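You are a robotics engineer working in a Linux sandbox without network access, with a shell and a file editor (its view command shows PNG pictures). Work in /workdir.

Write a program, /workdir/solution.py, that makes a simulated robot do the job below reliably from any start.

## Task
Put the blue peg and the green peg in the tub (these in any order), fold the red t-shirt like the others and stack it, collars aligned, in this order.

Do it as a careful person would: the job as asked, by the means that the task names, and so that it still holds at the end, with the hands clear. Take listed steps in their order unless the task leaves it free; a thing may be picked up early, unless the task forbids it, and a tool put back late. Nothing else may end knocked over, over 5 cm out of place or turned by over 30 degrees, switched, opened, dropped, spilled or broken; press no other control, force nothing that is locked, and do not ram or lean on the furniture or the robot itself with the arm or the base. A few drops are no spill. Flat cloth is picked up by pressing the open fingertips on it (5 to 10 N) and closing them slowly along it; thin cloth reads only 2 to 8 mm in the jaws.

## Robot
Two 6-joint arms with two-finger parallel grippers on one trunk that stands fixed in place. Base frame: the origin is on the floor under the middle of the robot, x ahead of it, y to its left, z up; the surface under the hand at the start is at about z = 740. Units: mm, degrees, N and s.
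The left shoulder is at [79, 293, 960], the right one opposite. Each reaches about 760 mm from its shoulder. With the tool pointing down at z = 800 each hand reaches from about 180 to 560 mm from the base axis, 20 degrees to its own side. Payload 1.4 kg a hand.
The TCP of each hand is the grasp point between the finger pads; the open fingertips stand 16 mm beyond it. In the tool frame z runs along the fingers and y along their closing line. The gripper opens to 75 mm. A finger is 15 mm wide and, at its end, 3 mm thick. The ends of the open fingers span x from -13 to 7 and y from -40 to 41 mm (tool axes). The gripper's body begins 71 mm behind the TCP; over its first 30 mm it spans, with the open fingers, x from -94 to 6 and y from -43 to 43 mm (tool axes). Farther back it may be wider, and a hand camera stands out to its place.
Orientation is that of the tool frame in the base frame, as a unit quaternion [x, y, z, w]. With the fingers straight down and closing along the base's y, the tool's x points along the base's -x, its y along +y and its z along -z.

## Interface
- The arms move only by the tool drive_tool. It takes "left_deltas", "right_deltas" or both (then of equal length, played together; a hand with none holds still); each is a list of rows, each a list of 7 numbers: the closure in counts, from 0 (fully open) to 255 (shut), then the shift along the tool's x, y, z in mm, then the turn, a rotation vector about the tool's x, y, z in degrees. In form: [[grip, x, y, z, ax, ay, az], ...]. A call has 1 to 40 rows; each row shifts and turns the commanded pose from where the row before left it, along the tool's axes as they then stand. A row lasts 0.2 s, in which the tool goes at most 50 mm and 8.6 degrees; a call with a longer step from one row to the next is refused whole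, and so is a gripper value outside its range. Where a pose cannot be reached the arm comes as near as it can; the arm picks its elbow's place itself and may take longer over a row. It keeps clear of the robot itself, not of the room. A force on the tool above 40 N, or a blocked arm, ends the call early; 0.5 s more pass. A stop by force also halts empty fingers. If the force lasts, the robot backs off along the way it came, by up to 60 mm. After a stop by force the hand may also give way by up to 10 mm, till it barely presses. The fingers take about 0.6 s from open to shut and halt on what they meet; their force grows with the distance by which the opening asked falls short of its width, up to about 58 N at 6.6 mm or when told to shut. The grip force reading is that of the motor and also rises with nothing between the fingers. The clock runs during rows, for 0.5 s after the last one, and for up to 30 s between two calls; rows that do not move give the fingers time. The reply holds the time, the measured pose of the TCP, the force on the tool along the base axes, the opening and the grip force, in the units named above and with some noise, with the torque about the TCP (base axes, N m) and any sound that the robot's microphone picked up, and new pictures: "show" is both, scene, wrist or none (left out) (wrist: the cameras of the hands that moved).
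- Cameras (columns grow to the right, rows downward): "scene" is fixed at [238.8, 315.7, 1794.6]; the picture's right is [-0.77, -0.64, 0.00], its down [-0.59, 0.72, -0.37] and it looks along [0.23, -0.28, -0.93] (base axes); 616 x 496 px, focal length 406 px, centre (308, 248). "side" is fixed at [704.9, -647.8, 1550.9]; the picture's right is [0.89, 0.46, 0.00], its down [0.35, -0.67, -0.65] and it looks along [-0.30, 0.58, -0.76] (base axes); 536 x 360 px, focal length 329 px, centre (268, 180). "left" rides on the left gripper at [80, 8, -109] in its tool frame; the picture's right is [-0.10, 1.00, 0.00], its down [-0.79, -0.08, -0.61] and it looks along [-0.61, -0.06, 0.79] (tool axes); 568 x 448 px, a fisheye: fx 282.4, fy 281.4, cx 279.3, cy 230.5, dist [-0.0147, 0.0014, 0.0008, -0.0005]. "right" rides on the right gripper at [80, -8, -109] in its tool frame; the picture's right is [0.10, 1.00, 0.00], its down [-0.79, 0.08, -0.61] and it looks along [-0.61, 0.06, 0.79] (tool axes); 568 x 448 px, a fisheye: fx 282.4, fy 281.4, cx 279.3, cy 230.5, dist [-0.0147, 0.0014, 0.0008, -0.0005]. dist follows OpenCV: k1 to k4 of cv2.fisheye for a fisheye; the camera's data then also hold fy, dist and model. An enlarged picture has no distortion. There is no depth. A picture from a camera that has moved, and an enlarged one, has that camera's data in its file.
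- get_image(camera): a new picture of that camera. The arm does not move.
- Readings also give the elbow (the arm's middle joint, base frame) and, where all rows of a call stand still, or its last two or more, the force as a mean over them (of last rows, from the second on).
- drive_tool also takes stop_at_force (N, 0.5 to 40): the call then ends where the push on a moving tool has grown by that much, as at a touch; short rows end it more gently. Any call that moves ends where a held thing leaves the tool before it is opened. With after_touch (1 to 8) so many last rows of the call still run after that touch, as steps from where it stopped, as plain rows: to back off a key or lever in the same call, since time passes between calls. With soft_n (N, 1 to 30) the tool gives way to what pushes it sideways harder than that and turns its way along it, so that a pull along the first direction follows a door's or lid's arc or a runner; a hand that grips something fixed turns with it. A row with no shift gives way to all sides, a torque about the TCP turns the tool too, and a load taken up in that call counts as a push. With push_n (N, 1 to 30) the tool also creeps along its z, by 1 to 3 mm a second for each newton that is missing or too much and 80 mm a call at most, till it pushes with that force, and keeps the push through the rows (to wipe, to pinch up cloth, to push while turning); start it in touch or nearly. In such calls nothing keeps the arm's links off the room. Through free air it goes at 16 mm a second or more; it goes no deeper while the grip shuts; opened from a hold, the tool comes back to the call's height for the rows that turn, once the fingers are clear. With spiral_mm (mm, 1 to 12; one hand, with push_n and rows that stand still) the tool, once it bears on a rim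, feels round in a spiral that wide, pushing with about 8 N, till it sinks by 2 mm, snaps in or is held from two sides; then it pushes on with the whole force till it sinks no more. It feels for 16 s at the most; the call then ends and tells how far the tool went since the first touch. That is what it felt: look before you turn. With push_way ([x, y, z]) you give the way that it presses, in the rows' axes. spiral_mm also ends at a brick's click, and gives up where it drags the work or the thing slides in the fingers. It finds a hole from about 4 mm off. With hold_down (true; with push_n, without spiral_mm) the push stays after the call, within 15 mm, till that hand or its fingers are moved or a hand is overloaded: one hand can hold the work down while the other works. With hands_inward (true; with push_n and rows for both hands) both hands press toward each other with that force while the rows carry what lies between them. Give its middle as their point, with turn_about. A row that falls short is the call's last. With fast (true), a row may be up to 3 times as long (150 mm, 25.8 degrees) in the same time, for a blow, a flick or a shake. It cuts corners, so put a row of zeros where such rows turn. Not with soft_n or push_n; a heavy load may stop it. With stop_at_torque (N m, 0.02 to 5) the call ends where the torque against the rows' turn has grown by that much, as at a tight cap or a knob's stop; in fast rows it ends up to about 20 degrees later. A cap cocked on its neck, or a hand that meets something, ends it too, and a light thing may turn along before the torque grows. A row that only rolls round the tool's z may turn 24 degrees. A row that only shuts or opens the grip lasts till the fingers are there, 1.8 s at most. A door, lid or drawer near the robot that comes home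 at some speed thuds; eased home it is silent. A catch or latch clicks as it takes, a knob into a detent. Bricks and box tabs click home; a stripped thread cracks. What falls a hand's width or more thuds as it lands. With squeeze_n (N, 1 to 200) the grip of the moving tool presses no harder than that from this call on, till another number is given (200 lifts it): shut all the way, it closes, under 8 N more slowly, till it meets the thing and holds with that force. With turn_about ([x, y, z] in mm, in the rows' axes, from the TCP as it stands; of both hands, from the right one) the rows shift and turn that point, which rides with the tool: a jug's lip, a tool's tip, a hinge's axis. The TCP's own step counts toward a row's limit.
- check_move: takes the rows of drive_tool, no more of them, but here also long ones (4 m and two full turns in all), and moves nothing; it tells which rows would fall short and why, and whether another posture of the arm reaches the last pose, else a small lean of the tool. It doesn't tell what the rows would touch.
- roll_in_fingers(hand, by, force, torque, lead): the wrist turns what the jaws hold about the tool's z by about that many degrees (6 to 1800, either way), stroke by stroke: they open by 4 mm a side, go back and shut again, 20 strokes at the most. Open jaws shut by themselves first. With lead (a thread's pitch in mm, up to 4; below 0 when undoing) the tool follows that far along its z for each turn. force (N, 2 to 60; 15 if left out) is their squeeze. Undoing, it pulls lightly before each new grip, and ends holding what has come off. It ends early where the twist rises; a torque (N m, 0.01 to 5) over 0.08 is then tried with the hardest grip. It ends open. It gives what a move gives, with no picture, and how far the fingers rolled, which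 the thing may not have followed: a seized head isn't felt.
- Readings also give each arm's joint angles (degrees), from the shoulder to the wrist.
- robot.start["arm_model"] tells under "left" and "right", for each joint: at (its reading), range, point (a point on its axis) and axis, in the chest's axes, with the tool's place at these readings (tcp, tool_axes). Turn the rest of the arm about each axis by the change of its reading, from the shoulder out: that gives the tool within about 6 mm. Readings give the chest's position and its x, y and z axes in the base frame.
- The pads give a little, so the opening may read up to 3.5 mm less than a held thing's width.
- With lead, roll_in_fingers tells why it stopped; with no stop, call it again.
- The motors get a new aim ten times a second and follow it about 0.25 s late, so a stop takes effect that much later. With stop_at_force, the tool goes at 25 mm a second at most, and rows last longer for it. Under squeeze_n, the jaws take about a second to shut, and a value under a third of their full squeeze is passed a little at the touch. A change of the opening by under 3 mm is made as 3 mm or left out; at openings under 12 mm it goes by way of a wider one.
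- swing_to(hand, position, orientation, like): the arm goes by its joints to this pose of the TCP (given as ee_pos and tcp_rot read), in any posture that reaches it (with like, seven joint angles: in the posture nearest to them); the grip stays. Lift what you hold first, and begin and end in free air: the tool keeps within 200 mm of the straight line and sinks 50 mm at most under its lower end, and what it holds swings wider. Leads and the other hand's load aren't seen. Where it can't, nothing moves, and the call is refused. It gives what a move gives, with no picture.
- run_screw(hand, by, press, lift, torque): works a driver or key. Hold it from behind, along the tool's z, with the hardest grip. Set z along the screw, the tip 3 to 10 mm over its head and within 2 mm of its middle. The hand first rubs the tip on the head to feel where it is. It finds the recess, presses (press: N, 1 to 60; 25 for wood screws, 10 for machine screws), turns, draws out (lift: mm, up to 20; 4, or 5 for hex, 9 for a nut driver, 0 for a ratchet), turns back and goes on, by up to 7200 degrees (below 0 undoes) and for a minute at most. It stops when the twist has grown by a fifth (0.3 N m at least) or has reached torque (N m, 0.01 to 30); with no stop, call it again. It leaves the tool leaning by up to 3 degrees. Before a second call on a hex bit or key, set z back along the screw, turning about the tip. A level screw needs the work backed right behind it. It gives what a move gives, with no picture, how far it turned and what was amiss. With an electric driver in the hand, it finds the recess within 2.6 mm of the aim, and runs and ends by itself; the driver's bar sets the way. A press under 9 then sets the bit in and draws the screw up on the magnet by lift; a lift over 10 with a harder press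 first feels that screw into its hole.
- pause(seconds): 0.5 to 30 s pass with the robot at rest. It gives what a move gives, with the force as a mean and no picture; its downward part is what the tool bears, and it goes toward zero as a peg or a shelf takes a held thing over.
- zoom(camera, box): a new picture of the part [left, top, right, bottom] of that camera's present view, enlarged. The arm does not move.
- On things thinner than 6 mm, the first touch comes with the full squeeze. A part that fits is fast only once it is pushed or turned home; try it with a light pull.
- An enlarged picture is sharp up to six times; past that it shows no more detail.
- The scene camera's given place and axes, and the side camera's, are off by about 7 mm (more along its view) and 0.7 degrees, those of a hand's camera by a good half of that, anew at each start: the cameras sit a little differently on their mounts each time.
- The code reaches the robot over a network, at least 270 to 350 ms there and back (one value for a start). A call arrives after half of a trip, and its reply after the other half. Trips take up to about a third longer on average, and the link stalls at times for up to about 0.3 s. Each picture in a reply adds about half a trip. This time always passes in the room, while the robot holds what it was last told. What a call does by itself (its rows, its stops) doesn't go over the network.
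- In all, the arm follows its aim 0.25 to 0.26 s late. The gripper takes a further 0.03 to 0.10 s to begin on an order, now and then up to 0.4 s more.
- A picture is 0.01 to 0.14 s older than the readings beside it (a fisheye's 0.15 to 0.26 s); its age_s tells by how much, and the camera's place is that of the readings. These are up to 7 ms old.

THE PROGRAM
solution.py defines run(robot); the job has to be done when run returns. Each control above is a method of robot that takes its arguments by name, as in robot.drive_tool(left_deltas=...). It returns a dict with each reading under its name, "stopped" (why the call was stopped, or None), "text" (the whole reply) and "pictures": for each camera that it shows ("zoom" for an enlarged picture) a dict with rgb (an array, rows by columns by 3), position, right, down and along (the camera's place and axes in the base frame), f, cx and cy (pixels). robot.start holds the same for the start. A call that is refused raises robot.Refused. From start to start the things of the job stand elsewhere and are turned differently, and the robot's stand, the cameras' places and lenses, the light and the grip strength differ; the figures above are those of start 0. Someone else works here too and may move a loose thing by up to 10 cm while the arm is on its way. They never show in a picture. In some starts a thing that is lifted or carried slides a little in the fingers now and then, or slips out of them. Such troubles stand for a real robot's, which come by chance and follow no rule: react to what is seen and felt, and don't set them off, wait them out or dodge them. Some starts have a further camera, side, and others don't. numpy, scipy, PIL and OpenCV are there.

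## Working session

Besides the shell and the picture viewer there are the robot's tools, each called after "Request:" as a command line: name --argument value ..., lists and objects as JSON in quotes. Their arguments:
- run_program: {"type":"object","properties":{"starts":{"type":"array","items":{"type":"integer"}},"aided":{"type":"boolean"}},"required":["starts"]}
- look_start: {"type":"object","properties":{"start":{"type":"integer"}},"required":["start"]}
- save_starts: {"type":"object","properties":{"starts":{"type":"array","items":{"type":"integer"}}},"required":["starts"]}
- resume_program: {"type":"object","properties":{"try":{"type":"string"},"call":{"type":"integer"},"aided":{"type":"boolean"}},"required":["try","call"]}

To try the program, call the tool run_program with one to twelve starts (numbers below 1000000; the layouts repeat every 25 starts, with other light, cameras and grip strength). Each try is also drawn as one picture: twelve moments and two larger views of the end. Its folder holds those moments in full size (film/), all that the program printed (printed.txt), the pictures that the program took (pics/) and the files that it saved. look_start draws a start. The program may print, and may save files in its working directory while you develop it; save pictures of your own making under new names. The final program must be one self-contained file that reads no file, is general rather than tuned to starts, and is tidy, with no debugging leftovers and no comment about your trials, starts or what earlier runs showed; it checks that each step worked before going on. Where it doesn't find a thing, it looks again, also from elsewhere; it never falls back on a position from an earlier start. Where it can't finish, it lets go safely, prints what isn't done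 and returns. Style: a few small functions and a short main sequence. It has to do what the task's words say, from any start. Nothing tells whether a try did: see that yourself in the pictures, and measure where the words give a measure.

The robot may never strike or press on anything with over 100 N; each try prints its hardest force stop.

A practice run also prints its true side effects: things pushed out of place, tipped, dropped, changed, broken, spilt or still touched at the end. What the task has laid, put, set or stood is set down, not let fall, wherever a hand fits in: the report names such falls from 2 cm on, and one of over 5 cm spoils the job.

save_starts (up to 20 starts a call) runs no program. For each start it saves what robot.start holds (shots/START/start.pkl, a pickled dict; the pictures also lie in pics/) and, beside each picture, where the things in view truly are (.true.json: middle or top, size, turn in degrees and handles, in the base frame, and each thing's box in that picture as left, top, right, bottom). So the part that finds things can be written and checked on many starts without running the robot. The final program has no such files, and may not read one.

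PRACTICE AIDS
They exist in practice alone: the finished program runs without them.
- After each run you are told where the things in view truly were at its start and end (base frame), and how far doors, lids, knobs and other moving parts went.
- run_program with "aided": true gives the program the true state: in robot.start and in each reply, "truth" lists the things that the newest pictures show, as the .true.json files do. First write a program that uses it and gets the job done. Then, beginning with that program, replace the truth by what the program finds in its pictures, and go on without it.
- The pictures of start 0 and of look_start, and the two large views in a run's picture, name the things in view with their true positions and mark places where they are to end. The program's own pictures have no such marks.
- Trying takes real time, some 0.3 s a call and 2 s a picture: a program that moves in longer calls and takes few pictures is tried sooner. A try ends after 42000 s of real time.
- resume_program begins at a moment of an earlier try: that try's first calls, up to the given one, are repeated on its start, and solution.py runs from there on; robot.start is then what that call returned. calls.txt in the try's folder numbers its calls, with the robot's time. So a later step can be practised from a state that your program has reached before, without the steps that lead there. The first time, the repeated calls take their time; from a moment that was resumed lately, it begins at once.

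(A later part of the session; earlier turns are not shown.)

```bash
cd /workdir/fin; ls; wc -l *.py | tail -30; cat c_fold.py
```

```text
__pycache__
a_core.py
b_pegs.py
b_probe.py
b_stack.py
bodymap.py
c_fold.py
cmp.py
cmp2.py
d_stack.py
exp.py
exp_tail.py
final.py
finals.py
flips.py
full.py
full_exp.py
halves.py
harness.py
hoists.py
lay.py
measure.py
mk.sh
mkres.py
packets.py
pats.py
seq.py
stages.py
stk.py
tops.py
undefined.py
v1
v2
wsheet.py
   184 b_pegs.py
    25 b_probe.py
    13 b_stack.py
    10 bodymap.py
   299 c_fold.py
    52 cmp.py
    19 cmp2.py
   271 d_stack.py
  1444 exp.py
    32 exp_tail.py
  1358 final.py
    13 finals.py
    20 flips.py
    42 full.py
    42 full_exp.py
    19 halves.py
    54 harness.py
    12 hoists.py
    25 lay.py
    25 measure.py
    11 mkres.py
     7 packets.py
    12 pats.py
    12 seq.py
    33 stages.py
    28 stk.py
    13 tops.py
    13 undefined.py
     6 wsheet.py
  4698 total


# ---------------------------------------------------------------- folding

COLLAR_X, SHOULDER_GRIP_LEAST_X = 207.0, 237.0  # in reach, and clear of the robot's own base
BITE, SHOULDER_BITE = 42.0, 38.0  # how much cloth a pinch gathers
HEM_GRIP = 54.0  # from the hem
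HEM_DRAG = 8.0  # how far stroking it flat drags a turned hem along
SHOULDER_SPREAD = 7.0  # how far each shoulder's fold rolls outward while the packet is carried
SHOULDER_GRIP_MOST_V, SHOULDER_PITCH, SHOULDER_TOE = 85.0, 24, 10
HOIST, COLLAR_OVERSHOOT = 275.0, 37.0


class Shirt:
    """The red t-shirt: its measures when flat, and its frame and outline as last seen."""

    def __init__(self, rig):
        self.outline = find_red(rig, MIDDLE, 400, CLOTH)
        self.frame = shirt_frame(self.outline)
        u, v = self.half_outline(1).T
        v = np.abs(v)
        self.length = np.median(u[(u > 0.9 * u.max()) & (v < 120)])
        self.half = np.median(v[(u > 0.6 * self.length) & (u < 0.9 * self.length)])
        sleeve = np.c_[u, v][v > self.half + 15]
        self.cuff = sleeve[sleeve[:, 1].argmax()], sleeve[(sleeve @ [1, 0.3]).argmax()]

    def half_outline(self, side):
        """The outline in the shirt's frame, with v counted toward this side."""
        return self.frame.local(self.outline) * [1, side]

    def look(self, rig, marks):
        """See the shirt anew, knowing it by those parts of its outline that have kept their shape."""
        self.outline = find_red(rig, self.frame.world(self.length / 2, 0), 340, CLOTH + 2)
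        self.frame = follow(self.frame, marks, self.outline)

    def check_unmoved(self, picture):
        seen = on_plane(picture, edge_pixels(picture), CLOTH + 2)
        seen = seen[np.linalg.norm(seen - picture["position"][:2], axis=1) < 280]
        if len(seen) > 100 and np.median(cKDTree(self.outline).query(seen)[0]) > 25:
            raise Trouble("the red t-shirt is not where it was seen")


def nearer_arm(rig, *places):
    return min(rig.arms, key=lambda arm: max(np.linalg.norm(place - arm.base) for place in places))


def jaws_at(inner, outward, frame, gap, floor, **more):
    """A key with one fingertip on the floor at inner, and the other one outward of it."""
    return dict(tip=at(inner + outward * gap / 2, floor + 7 * abs(frame[2, 0])), frame=frame, gap=gap, **more)


def slide_into_reach(rig):
    """Draw the flat shirt along under the fingertips till both its ends can be worked on."""
    for _ in range(2):
        shirt = Shirt(rig)
        off_centre = np.clip(abs(shirt.frame.world(shirt.length, 0)[1]) - 55, 0, 45)
        pull = COLLAR_X + abs(shirt.frame.yaw) - off_centre / 3 - shirt.frame.origin[0]
        if off_centre / 6 - 12 < pull < 4:
            return shirt
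        pull += 6 if pull > 0 else -12
        stage = {}
        for arm in rig.arms:
            place = shirt.frame.world(80 if pull < 0 else shirt.length - 50, 115 * arm.side)
            frame = arm.least_lean([at(place, TABLE + 60), at(place + [pull, 0], TABLE + 30)], 0)
            stage[arm] = jaws_at(place, np.zeros(2), frame, 50.0, CLOTH)
            rig.approach(arm, place)
        rig.together(raised(stage, 55))
        errors = rig.touch_down(stage)
        rig.together({arm: dict(tip=stage[arm]["tip"] + [pull, 0, errors[arm]], press=3.0, step=7) for arm in stage},
                     dict.fromkeys(stage, {}),
                     {arm: dict(tip=stage[arm]["tip"] + [pull, 0, 30], press=0.0, step=15) for arm in stage})
        rig.retreat(*stage)
    return Shirt(rig)


def pinch_edges(rig, shirt, edges, depth=BITE, spare=20):
    """Gather edges (arm: place, outward direction, tool axes) against the inner fingers. Gives the depth."""
    def stage(gap, **more):
        return {arm: jaws_at(edge - bite * outward, outward, frame, gap, floors[arm], **more)
                for arm, (edge, outward, frame) in edges.items()}

    for arm, (edge, _, _) in edges.items():
        rig.approach(arm, edge)
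    for deeper, thickness in ((0, 1.75), (6, 1.4), (12, 1.0)):
        bite, gap, floors = depth + deeper, depth + deeper + spare, dict.fromkeys(edges, TABLE + 2)
        pictures = rig.together(raised(stage(gap), 55), dict.fromkeys(edges, {}), show="wrist")["pictures"]
        for arm in edges:
            shirt.check_unmoved(mounted(pictures[arm.name], arm, arm.reading, arm.q))
        floors = {arm: TABLE + 2 + error for arm, error in rig.touch_down(stage(gap)).items()}
        rig.together(*[stage(gap * share, press=2.0) for share in np.linspace(7 / 8, 0, 8)],
                     stage(SHUT, rows=2), stage(SHUT, press=0.0))
        if all(arm.width > thickness for arm in edges):
            return bite
        rig.together(dict.fromkeys(edges, dict(gap=30.0, rows=2)),
                     {arm: dict(tip=arm.goal["tip"] + 30 * UP) for arm in edges})
    raise Trouble("the cloth would not be pinched")


def release_cloth(rig, strokes):
    """Open the jaws, stroke along the cloth by so much, and withdraw."""
    def beyond(back, up, **more):
        ends = {arm: arm.goal["tip"] + stroke for arm, stroke in strokes.items()}
        return {arm: dict(tip=end + at(back * unit(arm.base - end[:2]), up), **more) for arm, end in ends.items()}

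    rig.together(dict.fromkeys(strokes, dict(gap=26.0, rows=2)), dict.fromkeys(strokes, dict(rows=2)),
                 beyond(0, 0, step=12), beyond(10, 25, step=15), beyond(30, 55))
    rig.retreat(*strokes)


def turn_over(rig, arm, end, frame, rise, stroke):
    """Carry a pinched edge along an arc, let it go and stroke it flat."""
    keys = []
    for angle in np.pi * np.linspace(0.1, 1, 10):
        key = blend(arm.goal, dict(arm.goal, tip=end, frame=frame), (1 - np.cos(angle)) / 2)
        keys.append(dict(key, tip=key["tip"] + UP * rise * np.sin(angle)))
    rig.move(arm, *keys, step=25)
    release_cloth(rig, {arm: stroke})


def fold_hem(rig, shirt, side, crease):
    """Turn the lower part of one side in."""
    outline = shirt.half_outline(side)
    outline = outline[outline[:, 0] > 0.55 * shirt.length]
    corner = outline[(outline @ [0.6, 1.0]).argmax()]

    def edge_point(distance):
        ring = outline[np.abs(np.linalg.norm(outline - corner, axis=1) - distance) < 4]
        return ring[(ring @ [-1, 0.3]).argmax()]

    yaw = shirt.frame.yaw + side * np.clip(0.6 * bearing(edge_point(15) - edge_point(65)), -5, 20)
    edge, outward = shirt.frame.world(*edge_point(HEM_GRIP) * [1, side]), along(yaw + 90 * side)
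    across = 2 * crease - shirt.half + BITE + HEM_DRAG
    end = at(shirt.frame.world(shirt.length - HEM_GRIP, across * side), CLOTH + 12)
    stroke = at(45 * along(shirt.frame.yaw - 90 * side), 8)
    arm = nearer_arm(rig, edge, (end + stroke)[:2])
    first = arm.least_lean([at(edge - BITE * outward, CLOTH), at(edge, CLOTH + 50)], yaw)
    last = arm.least_lean([end + stroke, end + 40 * UP], shirt.frame.yaw - 10 * side,
                          least=int(np.degrees(np.arccos(-first[2, 2]))))
    pinch_edges(rig, shirt, {arm: (edge, outward, first)})
    turn_over(rig, arm, end, last, 55, stroke)


def fold_sleeve(rig, shirt, side, crease):
    """Lay a sleeve over onto the back, which turns the upper part of that side in."""
    arm, outline = rig.left if side > 0 else rig.right, shirt.half_outline(side)
    upper, lower = shirt.cuff
    grip, turn = upper + 0.3 * (lower - upper), bearing(lower - upper)
    edge = shirt.frame.world(*(grip + outline[outline[:, 1].argmax()] - upper) * [1, side])
    before, after = shirt.frame.yaw + side * turn, shirt.frame.yaw - side * turn
    bite = pinch_edges(rig, shirt, {arm: (edge, along(before + 90 * side), attitude(before))})
    u, v = grip - bite * along(turn + 90)
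    onto_other_sleeve = shirt.half_outline(-side)[:, 1].max() < shirt.half
    higher, short = (12, 3) if onto_other_sleeve else (0, 13)
    end = at(shirt.frame.world(u - higher, (2 * crease - v + short) * side), CLOTH + 14)
    stroke = at(55 * along(after - 90 * side), 4)
    last = arm.least_lean([end + 70 * UP, end + stroke], after, bearing(end[:2] - arm.base))
    turn_over(rig, arm, end, last, 0.85 * (v - crease), stroke)


def fold_side(rig, shirt, side, crease):
    """Fold one side in along the line v = crease, till nothing is seen to stand out."""
    marks = shirt.frame.local(shirt.outline)[shirt.half_outline(side)[:, 1] < 55][::2]
    for _ in range(6):
        u, v = shirt.half_outline(side).T
        try:
            if v[u > 0.8 * shirt.length].max() > crease + 34:
                fold_hem(rig, shirt, side, crease)
            elif v.max() > crease + 74:
                fold_sleeve(rig, shirt, side, crease - SHOULDER_SPREAD)
            else:
                return
        except Trouble as trouble:
            let_go_safely(rig, trouble)
        shirt.look(rig, marks)
    raise Trouble("a side of the red t-shirt is not folded in")


def shoulder_axes(arm, frame, pitch, roll=0.0, toe=0.0):
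    return attitude(frame.yaw - (90 + toe) * arm.side, pitch, roll * arm.side)


def shoulder_hold(frame, grips, u, height, pitch=SHOULDER_PITCH, roll=0.0):
    """A stage that holds the shoulders taut, so far along the frame and so high over the table."""
    stage = {}
    for arm, grip in grips.items():
        tip = at(frame.world(*(grip + [u, 8 * arm.side])), TABLE + height)
        choices = [shoulder_axes(arm, frame, pitch + more, roll) for more in range(0, 22, 3)]
        axes = next((axes for axes in choices if arm.reaches(tip, axes, elbow=24)), choices[-1])
        stage[arm] = dict(tip=tip, frame=axes, step=25)
    return stage


def shoulder_point(shirt, side, margin):
    """Where to pinch a shoulder seam, so far inside the strip's edge, in the shirt's frame."""
    u, v = shirt.half_outline(side).T
    widest = v[(u > 35) & (u < 60)].max()
    across = np.clip(widest - margin, min(70, widest - 9), SHOULDER_GRIP_MOST_V)
    return np.array([u[np.abs(v - across) < 4].min(), across * side])


def grip_shoulders(rig, shirt):
    """Pinch both shoulders. Gives a frame between the grips, their places in it, and the length beyond them."""
    for margin in (14, 12, 9):
        points = {arm: shoulder_point(shirt, arm.side, margin) for arm in rig.arms}
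        middle = np.mean(list(points.values()), axis=0)
        frame, grips = shirt.frame.moved(*middle), {arm: point - middle for arm, point in points.items()}
        room = min(frame.world(*grip)[0] for grip in grips.values()) - SHOULDER_GRIP_LEAST_X
        edges = {arm: (frame.world(*grip), -along(frame.yaw - SHOULDER_TOE * arm.side),
                       shoulder_axes(arm, frame, SHOULDER_PITCH, toe=SHOULDER_TOE)) for arm, grip in grips.items()}
        try:
            for arm in grips:
                rig.approach(arm, shirt.frame.world(100, 230 * arm.side))
            rig.together(shoulder_hold(frame, grips, 45, 100))
            bite = pinch_edges(rig, shirt, edges, SHOULDER_BITE, np.clip(2 * room + SHOULDER_BITE, -6, 14))
            rig.together(shoulder_hold(frame, grips, bite, 60))
            if all(arm.width > 0.8 for arm in grips):
                return frame.moved(bite, 0), grips, shirt.length - middle[0] - bite
            rig.together(shoulder_hold(frame, grips, bite / 2, 20))
            raise Trouble("a shoulder slipped out of the jaws")
        except Trouble as trouble:
            let_go_safely(rig, trouble)
            shirt.look(rig, shirt.frame.local(shirt.outline)[::2])
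    raise Trouble("the shoulders of the red t-shirt would not be pinched")


def find_hem(rig, frame, expected):
    """The middle of the strip's hem in this frame, as far as the hands leave it in view."""
    picture = rig.look(frame.world(*expected), 200)
    u, v = (frame.local(on_plane(picture, red_contour(picture), CLOTH)) - expected).T
    end = np.max(u[np.abs(v) < 50], initial=-99)
    if abs(end) > 30:
        return expected
    v = v[np.abs(u - end) < 25]
    return expected + [end, (v.min() + v.max()) / 2 if np.ptp(v) > 145 else 0.0]


def fold_collar(rig, shirt):
    """Hoist the strip by its shoulders and lay its upper half over the lower one. Gives the packet's frame.

    The upper half is laid down as it hangs, so that the sleeves are trapped between the halves before they can dangle.
    """
    frame, grips, hanging = grip_shoulders(rig, shirt)
    rig.together(shoulder_hold(frame, grips, -10, HOIST, 30))
    u, v = frame.local(shirt.outline).T
    v, half = v[u > u.max() - 40], shirt.length / 2
    hem = find_hem(rig, frame, np.array([hanging - 0.66 * HOIST, (v.min() + v.max()) / 2]))
    crease = Frame(frame.world(hem[0] - half, 0), frame.yaw + bearing([half, hem[1]]))
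    reach = hanging - half + COLLAR_OVERSHOOT
    rig.together(*[shoulder_hold(crease, grips, reach * share, 30 + (reach - 30) * (1 - share) ** 1.25,
                                 30 - 6 * share, -10 * share) for share in np.linspace(0.05, 1, 6)])
    release_cloth(rig, dict.fromkeys(grips, np.zeros(3)))
    return crease.moved(half / 2, 0)


class Packet:
    """The folded shirt on the table: the frame at the middle of its crease, and its measures."""

    def __init__(self, rig, expected):
        place = centroid(find_red(rig, expected.origin, 400, CLOTH))
        outline = find_red(rig, place, 240, TABLE + 14)
        box, _ = squared(outline, expected.yaw)
        u, v = box.local(outline).T
        crease = np.percentile(u[(u < 0) & (np.abs(v) < 60)], 30)
        beside = np.abs(u - crease - 80) < 45
        left, right = np.median(v[beside & (v > 0)]), np.median(v[beside & (v < 0)])
        self.frame, self.length, self.width = box.moved(crease, (left + right) / 2), u.max() - crease, left - right
        self.middle = self.frame.moved(self.length / 2, 0)
        self.to_collar = min(u[np.abs(v - tip) < 23].max() for tip in (-47, 47)) - crease

    def check_size(self, size):
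        if np.abs([self.length, self.width] - size).max() > 55:
            raise Trouble(f"the folded t-shirt measures {self.length:.0f} by {self.width:.0f} mm")


def brush_collar(rig, packet, height):
    """Stroke a collar end that has flopped back forward again."""
    start, end = (at(packet.frame.world(packet.length + u, 0), TABLE + height) for u in (-105, 45))
    arm = nearer_arm(rig, start[:2], end[:2])
    frame = arm.least_lean([start, end, end + 50 * UP], packet.frame.yaw)
    rig.approach(arm, start[:2])
    rig.move(arm, dict(tip=start + 60 * UP, frame=frame, gap=OPEN), dict(tip=start, step=12),
             dict(tip=end, step=10), dict(tip=end + 50 * UP, step=15))
    rig.retreat(arm)


def fold_shirt(rig):
    """Fold the shirt to the size of those on the pile. Gives the frame at the packet's middle."""
    size = Pile(rig).size
    shirt = slide_into_reach(rig)
    first = -1 if shirt.frame.world(shirt.length, 0)[1] > 0 else 1
    for side in (first, -first):
        fold_side(rig, shirt, side, size[1] / 2)
    packet = Packet(rig, fold_collar(rig, shirt))
    for height, too_short in ((30, 7), (26, 12)):
        if packet.to_collar < size[0] - too_short:
            brush_collar(rig, packet, height)
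            packet = Packet(rig, packet.middle)
    packet.check_size(size)
    return packet.middle
```

```bash
cd /workdir/fin; cat d_stack.py
```

```text
# ---------------------------------------------------------------- stacking

PILE_TOP = TABLE + 42
HAND_CAMERA = np.array([80.0, 0.0, -109.0])
CAMERA_LEAST_X, CAMERA_LEAST_Z, PAT_LEAST_X, CREASE_LEAST_X = 190.0, 895.0, 240.0, 166.0  # clear of the robot's base
HOLD_U, HOLD_DEPTH = 75, 37.0  # from the packet's crease, and from its sides
SCOOP_TILT, SCOOP_GAP, LANDING_TILT, LANDING_REAR, NEAR_SPLAY = 66, 50.0, 74, 25, -25
HANG, SWEEP, SKIM = 230.0, 180.0, 35.0


def yellow_outline(picture, centre=np.array([330.0, 0.0]), radius=650):
    """The outline of the shirt on top of the pile, or None."""
    rgb, places = top_view(picture, centre, radius, PILE_TOP - 8, 2.0)
    glare = np.maximum(0, rgb[..., 0] / 500 - 0.4)
    strength = (yellowness(rgb) + glare) * (rgb.max(2) > 45) * (np.abs(places[..., 0] - 350) < 230)
    level = (cv2.blur(strength, (45, 45)).max() + np.median(strength[strength > 0])) / 2
    pixels = largest_contour(cv2.morphologyEx((strength > level).astype(np.uint8), cv2.MORPH_OPEN, np.ones((3, 3))))
    outline = places[pixels[:, 1], pixels[:, 0]]
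    return outline if area(outline) > 10000 else None


def view_from_above(rig, place):
    arm, tip = nearer_arm(rig, place), at(place, 990)
    rig.approach(arm, place)
    frame = arm.least_lean([tip], 90 * arm.side, bearing(place - arm.base))
    picture = rig.peek(arm, dict(tip=tip, frame=frame, gap=OPEN))
    rig.park(arm)
    return picture


class Pile:
    """The top folded shirt: the frame at its middle, headed toward its collar, and its size."""

    def __init__(self, rig):
        for _ in range(3):
            self.viewpoint = centroid(rig.find(yellow_outline, "the pile"))
            outline = yellow_outline(view_from_above(rig, self.viewpoint), self.viewpoint, 260)
            if outline is not None:
                break
        else:
            raise Trouble("the pile is not where it was seen")
        frame, self.size = max((squared(outline, yaw) for yaw in (0, 90)), key=lambda box: box[1][0])
        u, v = frame.local(outline).T
        if (np.abs(v) + u).max() > (np.abs(v) - u).max() + 4:  # the corners at the collar end are the blunter ones
            frame = Frame(frame.origin, wrap(frame.yaw + 180))
        self.frame = self.frame_in_hand_view = frame
        seen = yellow_outline(rig.look(frame.origin, 220), frame.origin, 200)
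        if seen is not None:
            self.frame = Frame(follow(frame, frame.local(outline), seen).origin, frame.yaw)

    def red_on_top(self, rig):
        """The red t-shirt's outline in the pile's frame, seen from where the pile was measured."""
        outline = red_outline(view_from_above(rig, self.viewpoint), PILE_TOP + 14)
        if outline is None:
            raise Trouble("the red t-shirt is not seen on the pile")
        return self.frame_in_hand_view.local(outline)


def within_reach(arm, *keys, room=0.0):
    """Whether the arm reaches these keys with its camera clear of the robot's base, with so much room to spare."""
    def clear(key):
        tcp, axes = arm.reading_at(key["tip"], key["frame"])
        x, _, z = tcp + axes @ HAND_CAMERA
        return x > CAMERA_LEAST_X + room or z > CAMERA_LEAST_Z + room

    return all(arm.reaches(key["tip"], key["frame"], elbow=24) and clear(key) for key in keys)


class Carry:
    """How both hands take the packet by its sides, from its crease frame on the table to the one on the pile.

    The hand far from the pile lets go at the frame release, and the near hand draws the packet on to goal.
    A hand's splay is its turn from square to the packet's side; rear lifts the hand's front edge.
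    """

    def __init__(self, rig, packet, crease, room):
        self.near, self.far = rig.arms if crease.origin[1] > 0 else rig.arms[::-1]
        self.packet, self.half = packet.frame, packet.width / 2
        self.depth = dict.fromkeys(rig.arms, HOLD_DEPTH)
        self.last_splay = {self.far: self.plan_landing(crease), self.near: NEAR_SPLAY}
        self.first_splay = {arm: self.plan_scoop(arm, room) for arm in rig.arms}
        self.high = PILE_TOP + HANG - self.u

    def hold(self, arm, frame, splay, floor, tilt, gap=SHUT, back=0.0, out=0.0, rear=0.0, **more):
        """A key with the fingers pointing in from the side, the lower one on the floor at the grip or back from it."""
        outward = frame.yaw + 90 * arm.side + splay * self.far.side
        angle, spread = np.radians(tilt), max(gap, 10) / 2
        place = frame.world(self.u, (self.half - self.depth[arm] + out) * arm.side)
        place += along(outward) * (back / np.cos(np.radians(splay)) - spread * np.cos(angle))
        axes = spin(at(along(outward), 0) * np.radians(rear * arm.side))
        axes = axes @ leaning(wrap(outward + 90, 180), outward + 180, tilt)
        return dict(tip=at(place, floor + (3 + spread) * np.sin(angle)), gap=gap, frame=axes, **more)

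    def far_hold(self, frame, floor, share=1.0, stretch=0.0, **more):
        """The far hand's key, a share of the way from scooping to landing; stretched, it reaches farther."""
        splay = self.first_splay[self.far] * (1 - share) + self.last_splay[self.far] * share
        tilt = SCOOP_TILT * (1 - share) + LANDING_TILT * share
        return self.hold(self.far, frame, splay + 15 * stretch, floor, tilt + 10 * stretch, **more)

    def near_hold(self, frame, floor, share=1.0, rear=0.0, landed=False, **more):
        """The near hand's key, as flat as its reach allows; once landed, with room to draw out."""
        def key(tilt, out):
            return self.hold(self.near, frame, splay, floor, tilt, out=out, rear=0.6 * rear * tilt / 50, **more)

        splay = self.first_splay[self.near] * (1 - share) + self.last_splay[self.near] * share
        outs = (-2, 53) if landed else (-4,)
        tilts = range(int(58 - 8 * share), 0, -3)
        return key(next((t for t in tilts if within_reach(self.near, *(key(t, out) for out in outs))), 0), outs[0])

    def stage(self, frame, floor, stretch=0.0, landed=False, slew=0.0, **more):
        """Both hands' keys; slew holds the near hand back, which swings the collar end to its side."""
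        return {self.near: self.near_hold(frame.moved(-slew, 0), floor, landed=landed, **more),
                self.far: self.far_hold(frame, floor, stretch=stretch, **more)}

    def plan_landing(self, crease):
        """Choose the grips and the frames release and goal, as the far hand's reach allows. Gives its splay.

        What its reach falls short is made up by a small offset, then by a shallower grip, then by the draw.
        """
        def awkwardness(choice):
            return np.sum(((np.array(choice) - [HOLD_U, 0, 0, 0]) / [8, 6, 22, 30]) ** 2) + min(choice[2], 12) / 25

        choices = product(range(HOLD_U, 110, 5), range(0, 30, 5), range(0, 120, 6), range(-40, 50, 5))
        for self.u, ahead, short, splay in sorted(choices, key=awkwardness):
            offset, shallower, draw = np.clip([short, short - 10, short - 18], 0, [10, 8, short])
            self.depth[self.far] = HOLD_DEPTH - shallower
            self.goal = crease.moved(ahead, offset * self.far.side)
            self.release = self.goal.moved(draw * (115 - self.u) / 70, draw * self.far.side)
            self.sweep = int(SWEEP - self.u - crease.local(self.release.origin)[0])
            low = self.hold(self.far, self.release, splay, PILE_TOP + 8, LANDING_TILT)
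            skimming = self.hold(self.far, self.release, splay, PILE_TOP + SKIM, LANDING_TILT, rear=LANDING_REAR)
            if within_reach(self.far, low, skimming):
                return splay
        raise Trouble(f"the {self.far.name} hand cannot reach the pile")

    def plan_scoop(self, arm, room):
        """The splay nearest to its last one at which a hand gets under the packet."""
        for splay in sorted(range(-25, 30, 5), key=lambda splay: abs(splay - self.last_splay[arm])):
            if within_reach(arm, *(self.hold(arm, self.packet, splay, TABLE + height, SCOOP_TILT, SCOOP_GAP, back)
                                   for height, back in ((0, 0), (0, 60), (90, 60))), room=room):
                return splay
        raise Trouble(f"the {arm.name} hand cannot get under the folded t-shirt")

    def plan_sweep(self):
        """The frame high over the pile's front from which the packet is laid down backward, and the stretch there."""
        for ahead in range(self.sweep, 0, -10):
            for aside, stretch in product(range(0, ahead + 30, 10), (0, 0.5, 1)):
                frame = self.release.moved(ahead, aside * self.far.side)
                if within_reach(self.far, self.far_hold(frame, self.high, stretch=stretch, rear=LANDING_REAR)):
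                    return frame, stretch
        return self.release, 0


def check_packet_held(rig):
    if min(arm.width for arm in rig.arms) < 2:
        raise Trouble("the folded t-shirt is not in both hands")


def scoop_up(rig, carry):
    """Slide the lower fingers under the packet's sides and shut the jaws."""
    def stage(height, back, gap=SCOOP_GAP, **more):
        return {arm: carry.hold(arm, carry.packet, splay, floors[arm] + height, SCOOP_TILT, gap, back, **more)
                for arm, splay in carry.first_splay.items()}

    floors, outside = dict.fromkeys(rig.arms, TABLE), HOLD_DEPTH + 24
    for arm, key in stage(0, outside + 120).items():
        rig.approach(arm, key["tip"][:2] + [50, 0])
    rig.together(stage(90, outside))
    floors = {arm: TABLE + error for arm, error in rig.touch_down(stage(0, outside)).items()}
    rig.together(stage(10, outside, press=0.0), stage(1, outside - 4, step=4), stage(1, 0, step=7), stage(1, 0))
    rig.together(stage(1, 0, SHUT, rows=6), stage(1, 0, SHUT, rows=3), squeeze_n=25)
    check_packet_held(rig)


def carry_over(rig, carry):
    """Bring the packet over the pile and lay it down backward, which draws its hanging collar end out."""
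    (over, stretch), release, rear = carry.plan_sweep(), carry.release, LANDING_REAR
    rig.together(carry.stage(carry.packet.moved(0, -2 * carry.far.side), carry.high - 45, share=0, step=12),
                 *[carry.stage(carry.packet.toward(over, share), carry.high, stretch * share ** 3,
                               share=share, rear=rear * share, step=25) for share in (0.25, 0.5, 0.75, 1)])
    check_packet_held(rig)
    sweep = dict(slew=abs(release.local(over.origin)[1]) / 3.5, rear=rear, step=10)
    rig.together(carry.stage(over.toward(release, 0.1), carry.high - 25, stretch, **sweep),
                 carry.stage(over.toward(release, 0.75), PILE_TOP + SKIM + 5, stretch / 2, **sweep),
                 carry.stage(release, PILE_TOP + SKIM, **sweep),
                 carry.stage(release, PILE_TOP + 22, landed=True, rear=rear / 3, step=6))


def lay_off(rig, carry, arm, frame):
    """Draw one side of the landed packet on to this frame, set it down, and slide the fingers out sideways."""
    def key(share, floor, **more):
        return carry.stage(carry.release.toward(frame, share), floor, landed=True, **more)[arm]

    lift = np.linalg.norm(frame.origin - carry.release.origin) / 2
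    rig.move(arm, key(0.2, PILE_TOP + 20 + lift), key(0.85, PILE_TOP + 20 + lift), key(1, PILE_TOP + 20), step=6)
    floor = PILE_TOP + 8 + arm.shortfall()[2]
    opened = key(1, floor, gap=26.0, rows=3)
    steeper = spin([np.radians(25 if arm is carry.near else 0) * arm.side, 0, 0]) @ opened["frame"]
    rig.move(arm, key(1, floor, step=6), opened, dict(rows=2),
             dict(tip=opened["tip"] + [0, 52 * arm.side, 10], step=10),
             dict(tip=opened["tip"] + [0, 76 * arm.side, 20], frame=steeper, step=12), squeeze_n=200)


def place_on_pile(rig, packet, pile, room):
    """Take the packet in both hands, and lay it with its middle on that of the pile."""
    crease = pile.frame.moved(6 - max(packet.length, pile.size[0] + 4) / 2, 4 * np.sign(pile.frame.origin[1]))
    carry = Carry(rig, packet, crease.moved(np.clip(CREASE_LEAST_X - crease.origin[0], 0, 7), 0), room)
    scoop_up(rig, carry)
    carry_over(rig, carry)
    lay_off(rig, carry, carry.far, carry.release)
    lay_off(rig, carry, carry.near, carry.goal)
    rig.retreat(*rig.arms)


def pat_flat(rig, pile):
    """Press the air out of the top shirt with the open fingertips."""
    arm = nearer_arm(rig, pile.origin)
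    rig.approach(arm, pile.origin)
    for u, v in ((25, 42), (25, -42), (-30, -42), (-30, 42), (-85, 42), (-85, -42)):
        place = np.maximum(pile.world(u, v), [PAT_LEAST_X, -np.inf])
        stage = {arm: dict(tip=at(place, PILE_TOP + 12), frame=attitude(pile.yaw), gap=56.0, press=0.0)}
        rig.together(raised(stage, 50))
        rig.touch_down(stage)
        rig.together(raised(stage, 50), step=12)
    rig.retreat(arm)


def check_stacked(rig, pile):
    outline = pile.red_on_top(rig)
    overhang = np.r_[-outline.min(0), outline.max(0)] - np.tile(pile.size / 2, 2)
    print("overhang at the crease, right, collar and left edges (mm):", overhang.round())
    if max(np.abs(overhang).max(), np.abs(overhang[:2] + overhang[2:]).max()) > 25:
        raise Trouble("the red t-shirt does not lie square on the pile")


def stack_shirt(rig, folded):
    """Move the folded shirt from its place on the table onto the pile."""
    for room in (20, 30, 40):
        pile, packet = Pile(rig), Packet(rig, folded)
        packet.check_size(pile.size)
        try:
            place_on_pile(rig, packet, pile, room)
        except Trouble as trouble:
            let_go_safely(rig, trouble)
        folded = Frame(centroid(find_red(rig, (folded.origin + pile.frame.origin) / 2, 450, CLOTH)), packet.frame.yaw)
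        if np.linalg.norm(folded.origin - pile.frame.origin) < 100:
            pat_flat(rig, pile.frame)
            return check_stacked(rig, pile)
    raise Trouble("the red t-shirt is not on the pile")


# ---------------------------------------------------------------- the job

def run(robot):
    rig = Rig(robot)
    to_do = ["blue peg into the tub", "green peg into the tub", "fold the red t-shirt", "stack it neatly"]
    try:
        calibrate(rig)
        stow_peg(rig, "blue", TUB_FLOOR)
        print("done:", to_do.pop(0))
        stow_peg(rig, "green", TUB_FLOOR + 12)
        print("done:", to_do.pop(0))
        folded = fold_shirt(rig)
        print("done:", to_do.pop(0))
        stack_shirt(rig, folded)
        print("done:", to_do.pop(0))
    except Exception as trouble:
        let_go_safely(rig, trouble)
        print("not done:", "; ".join(to_do))
```

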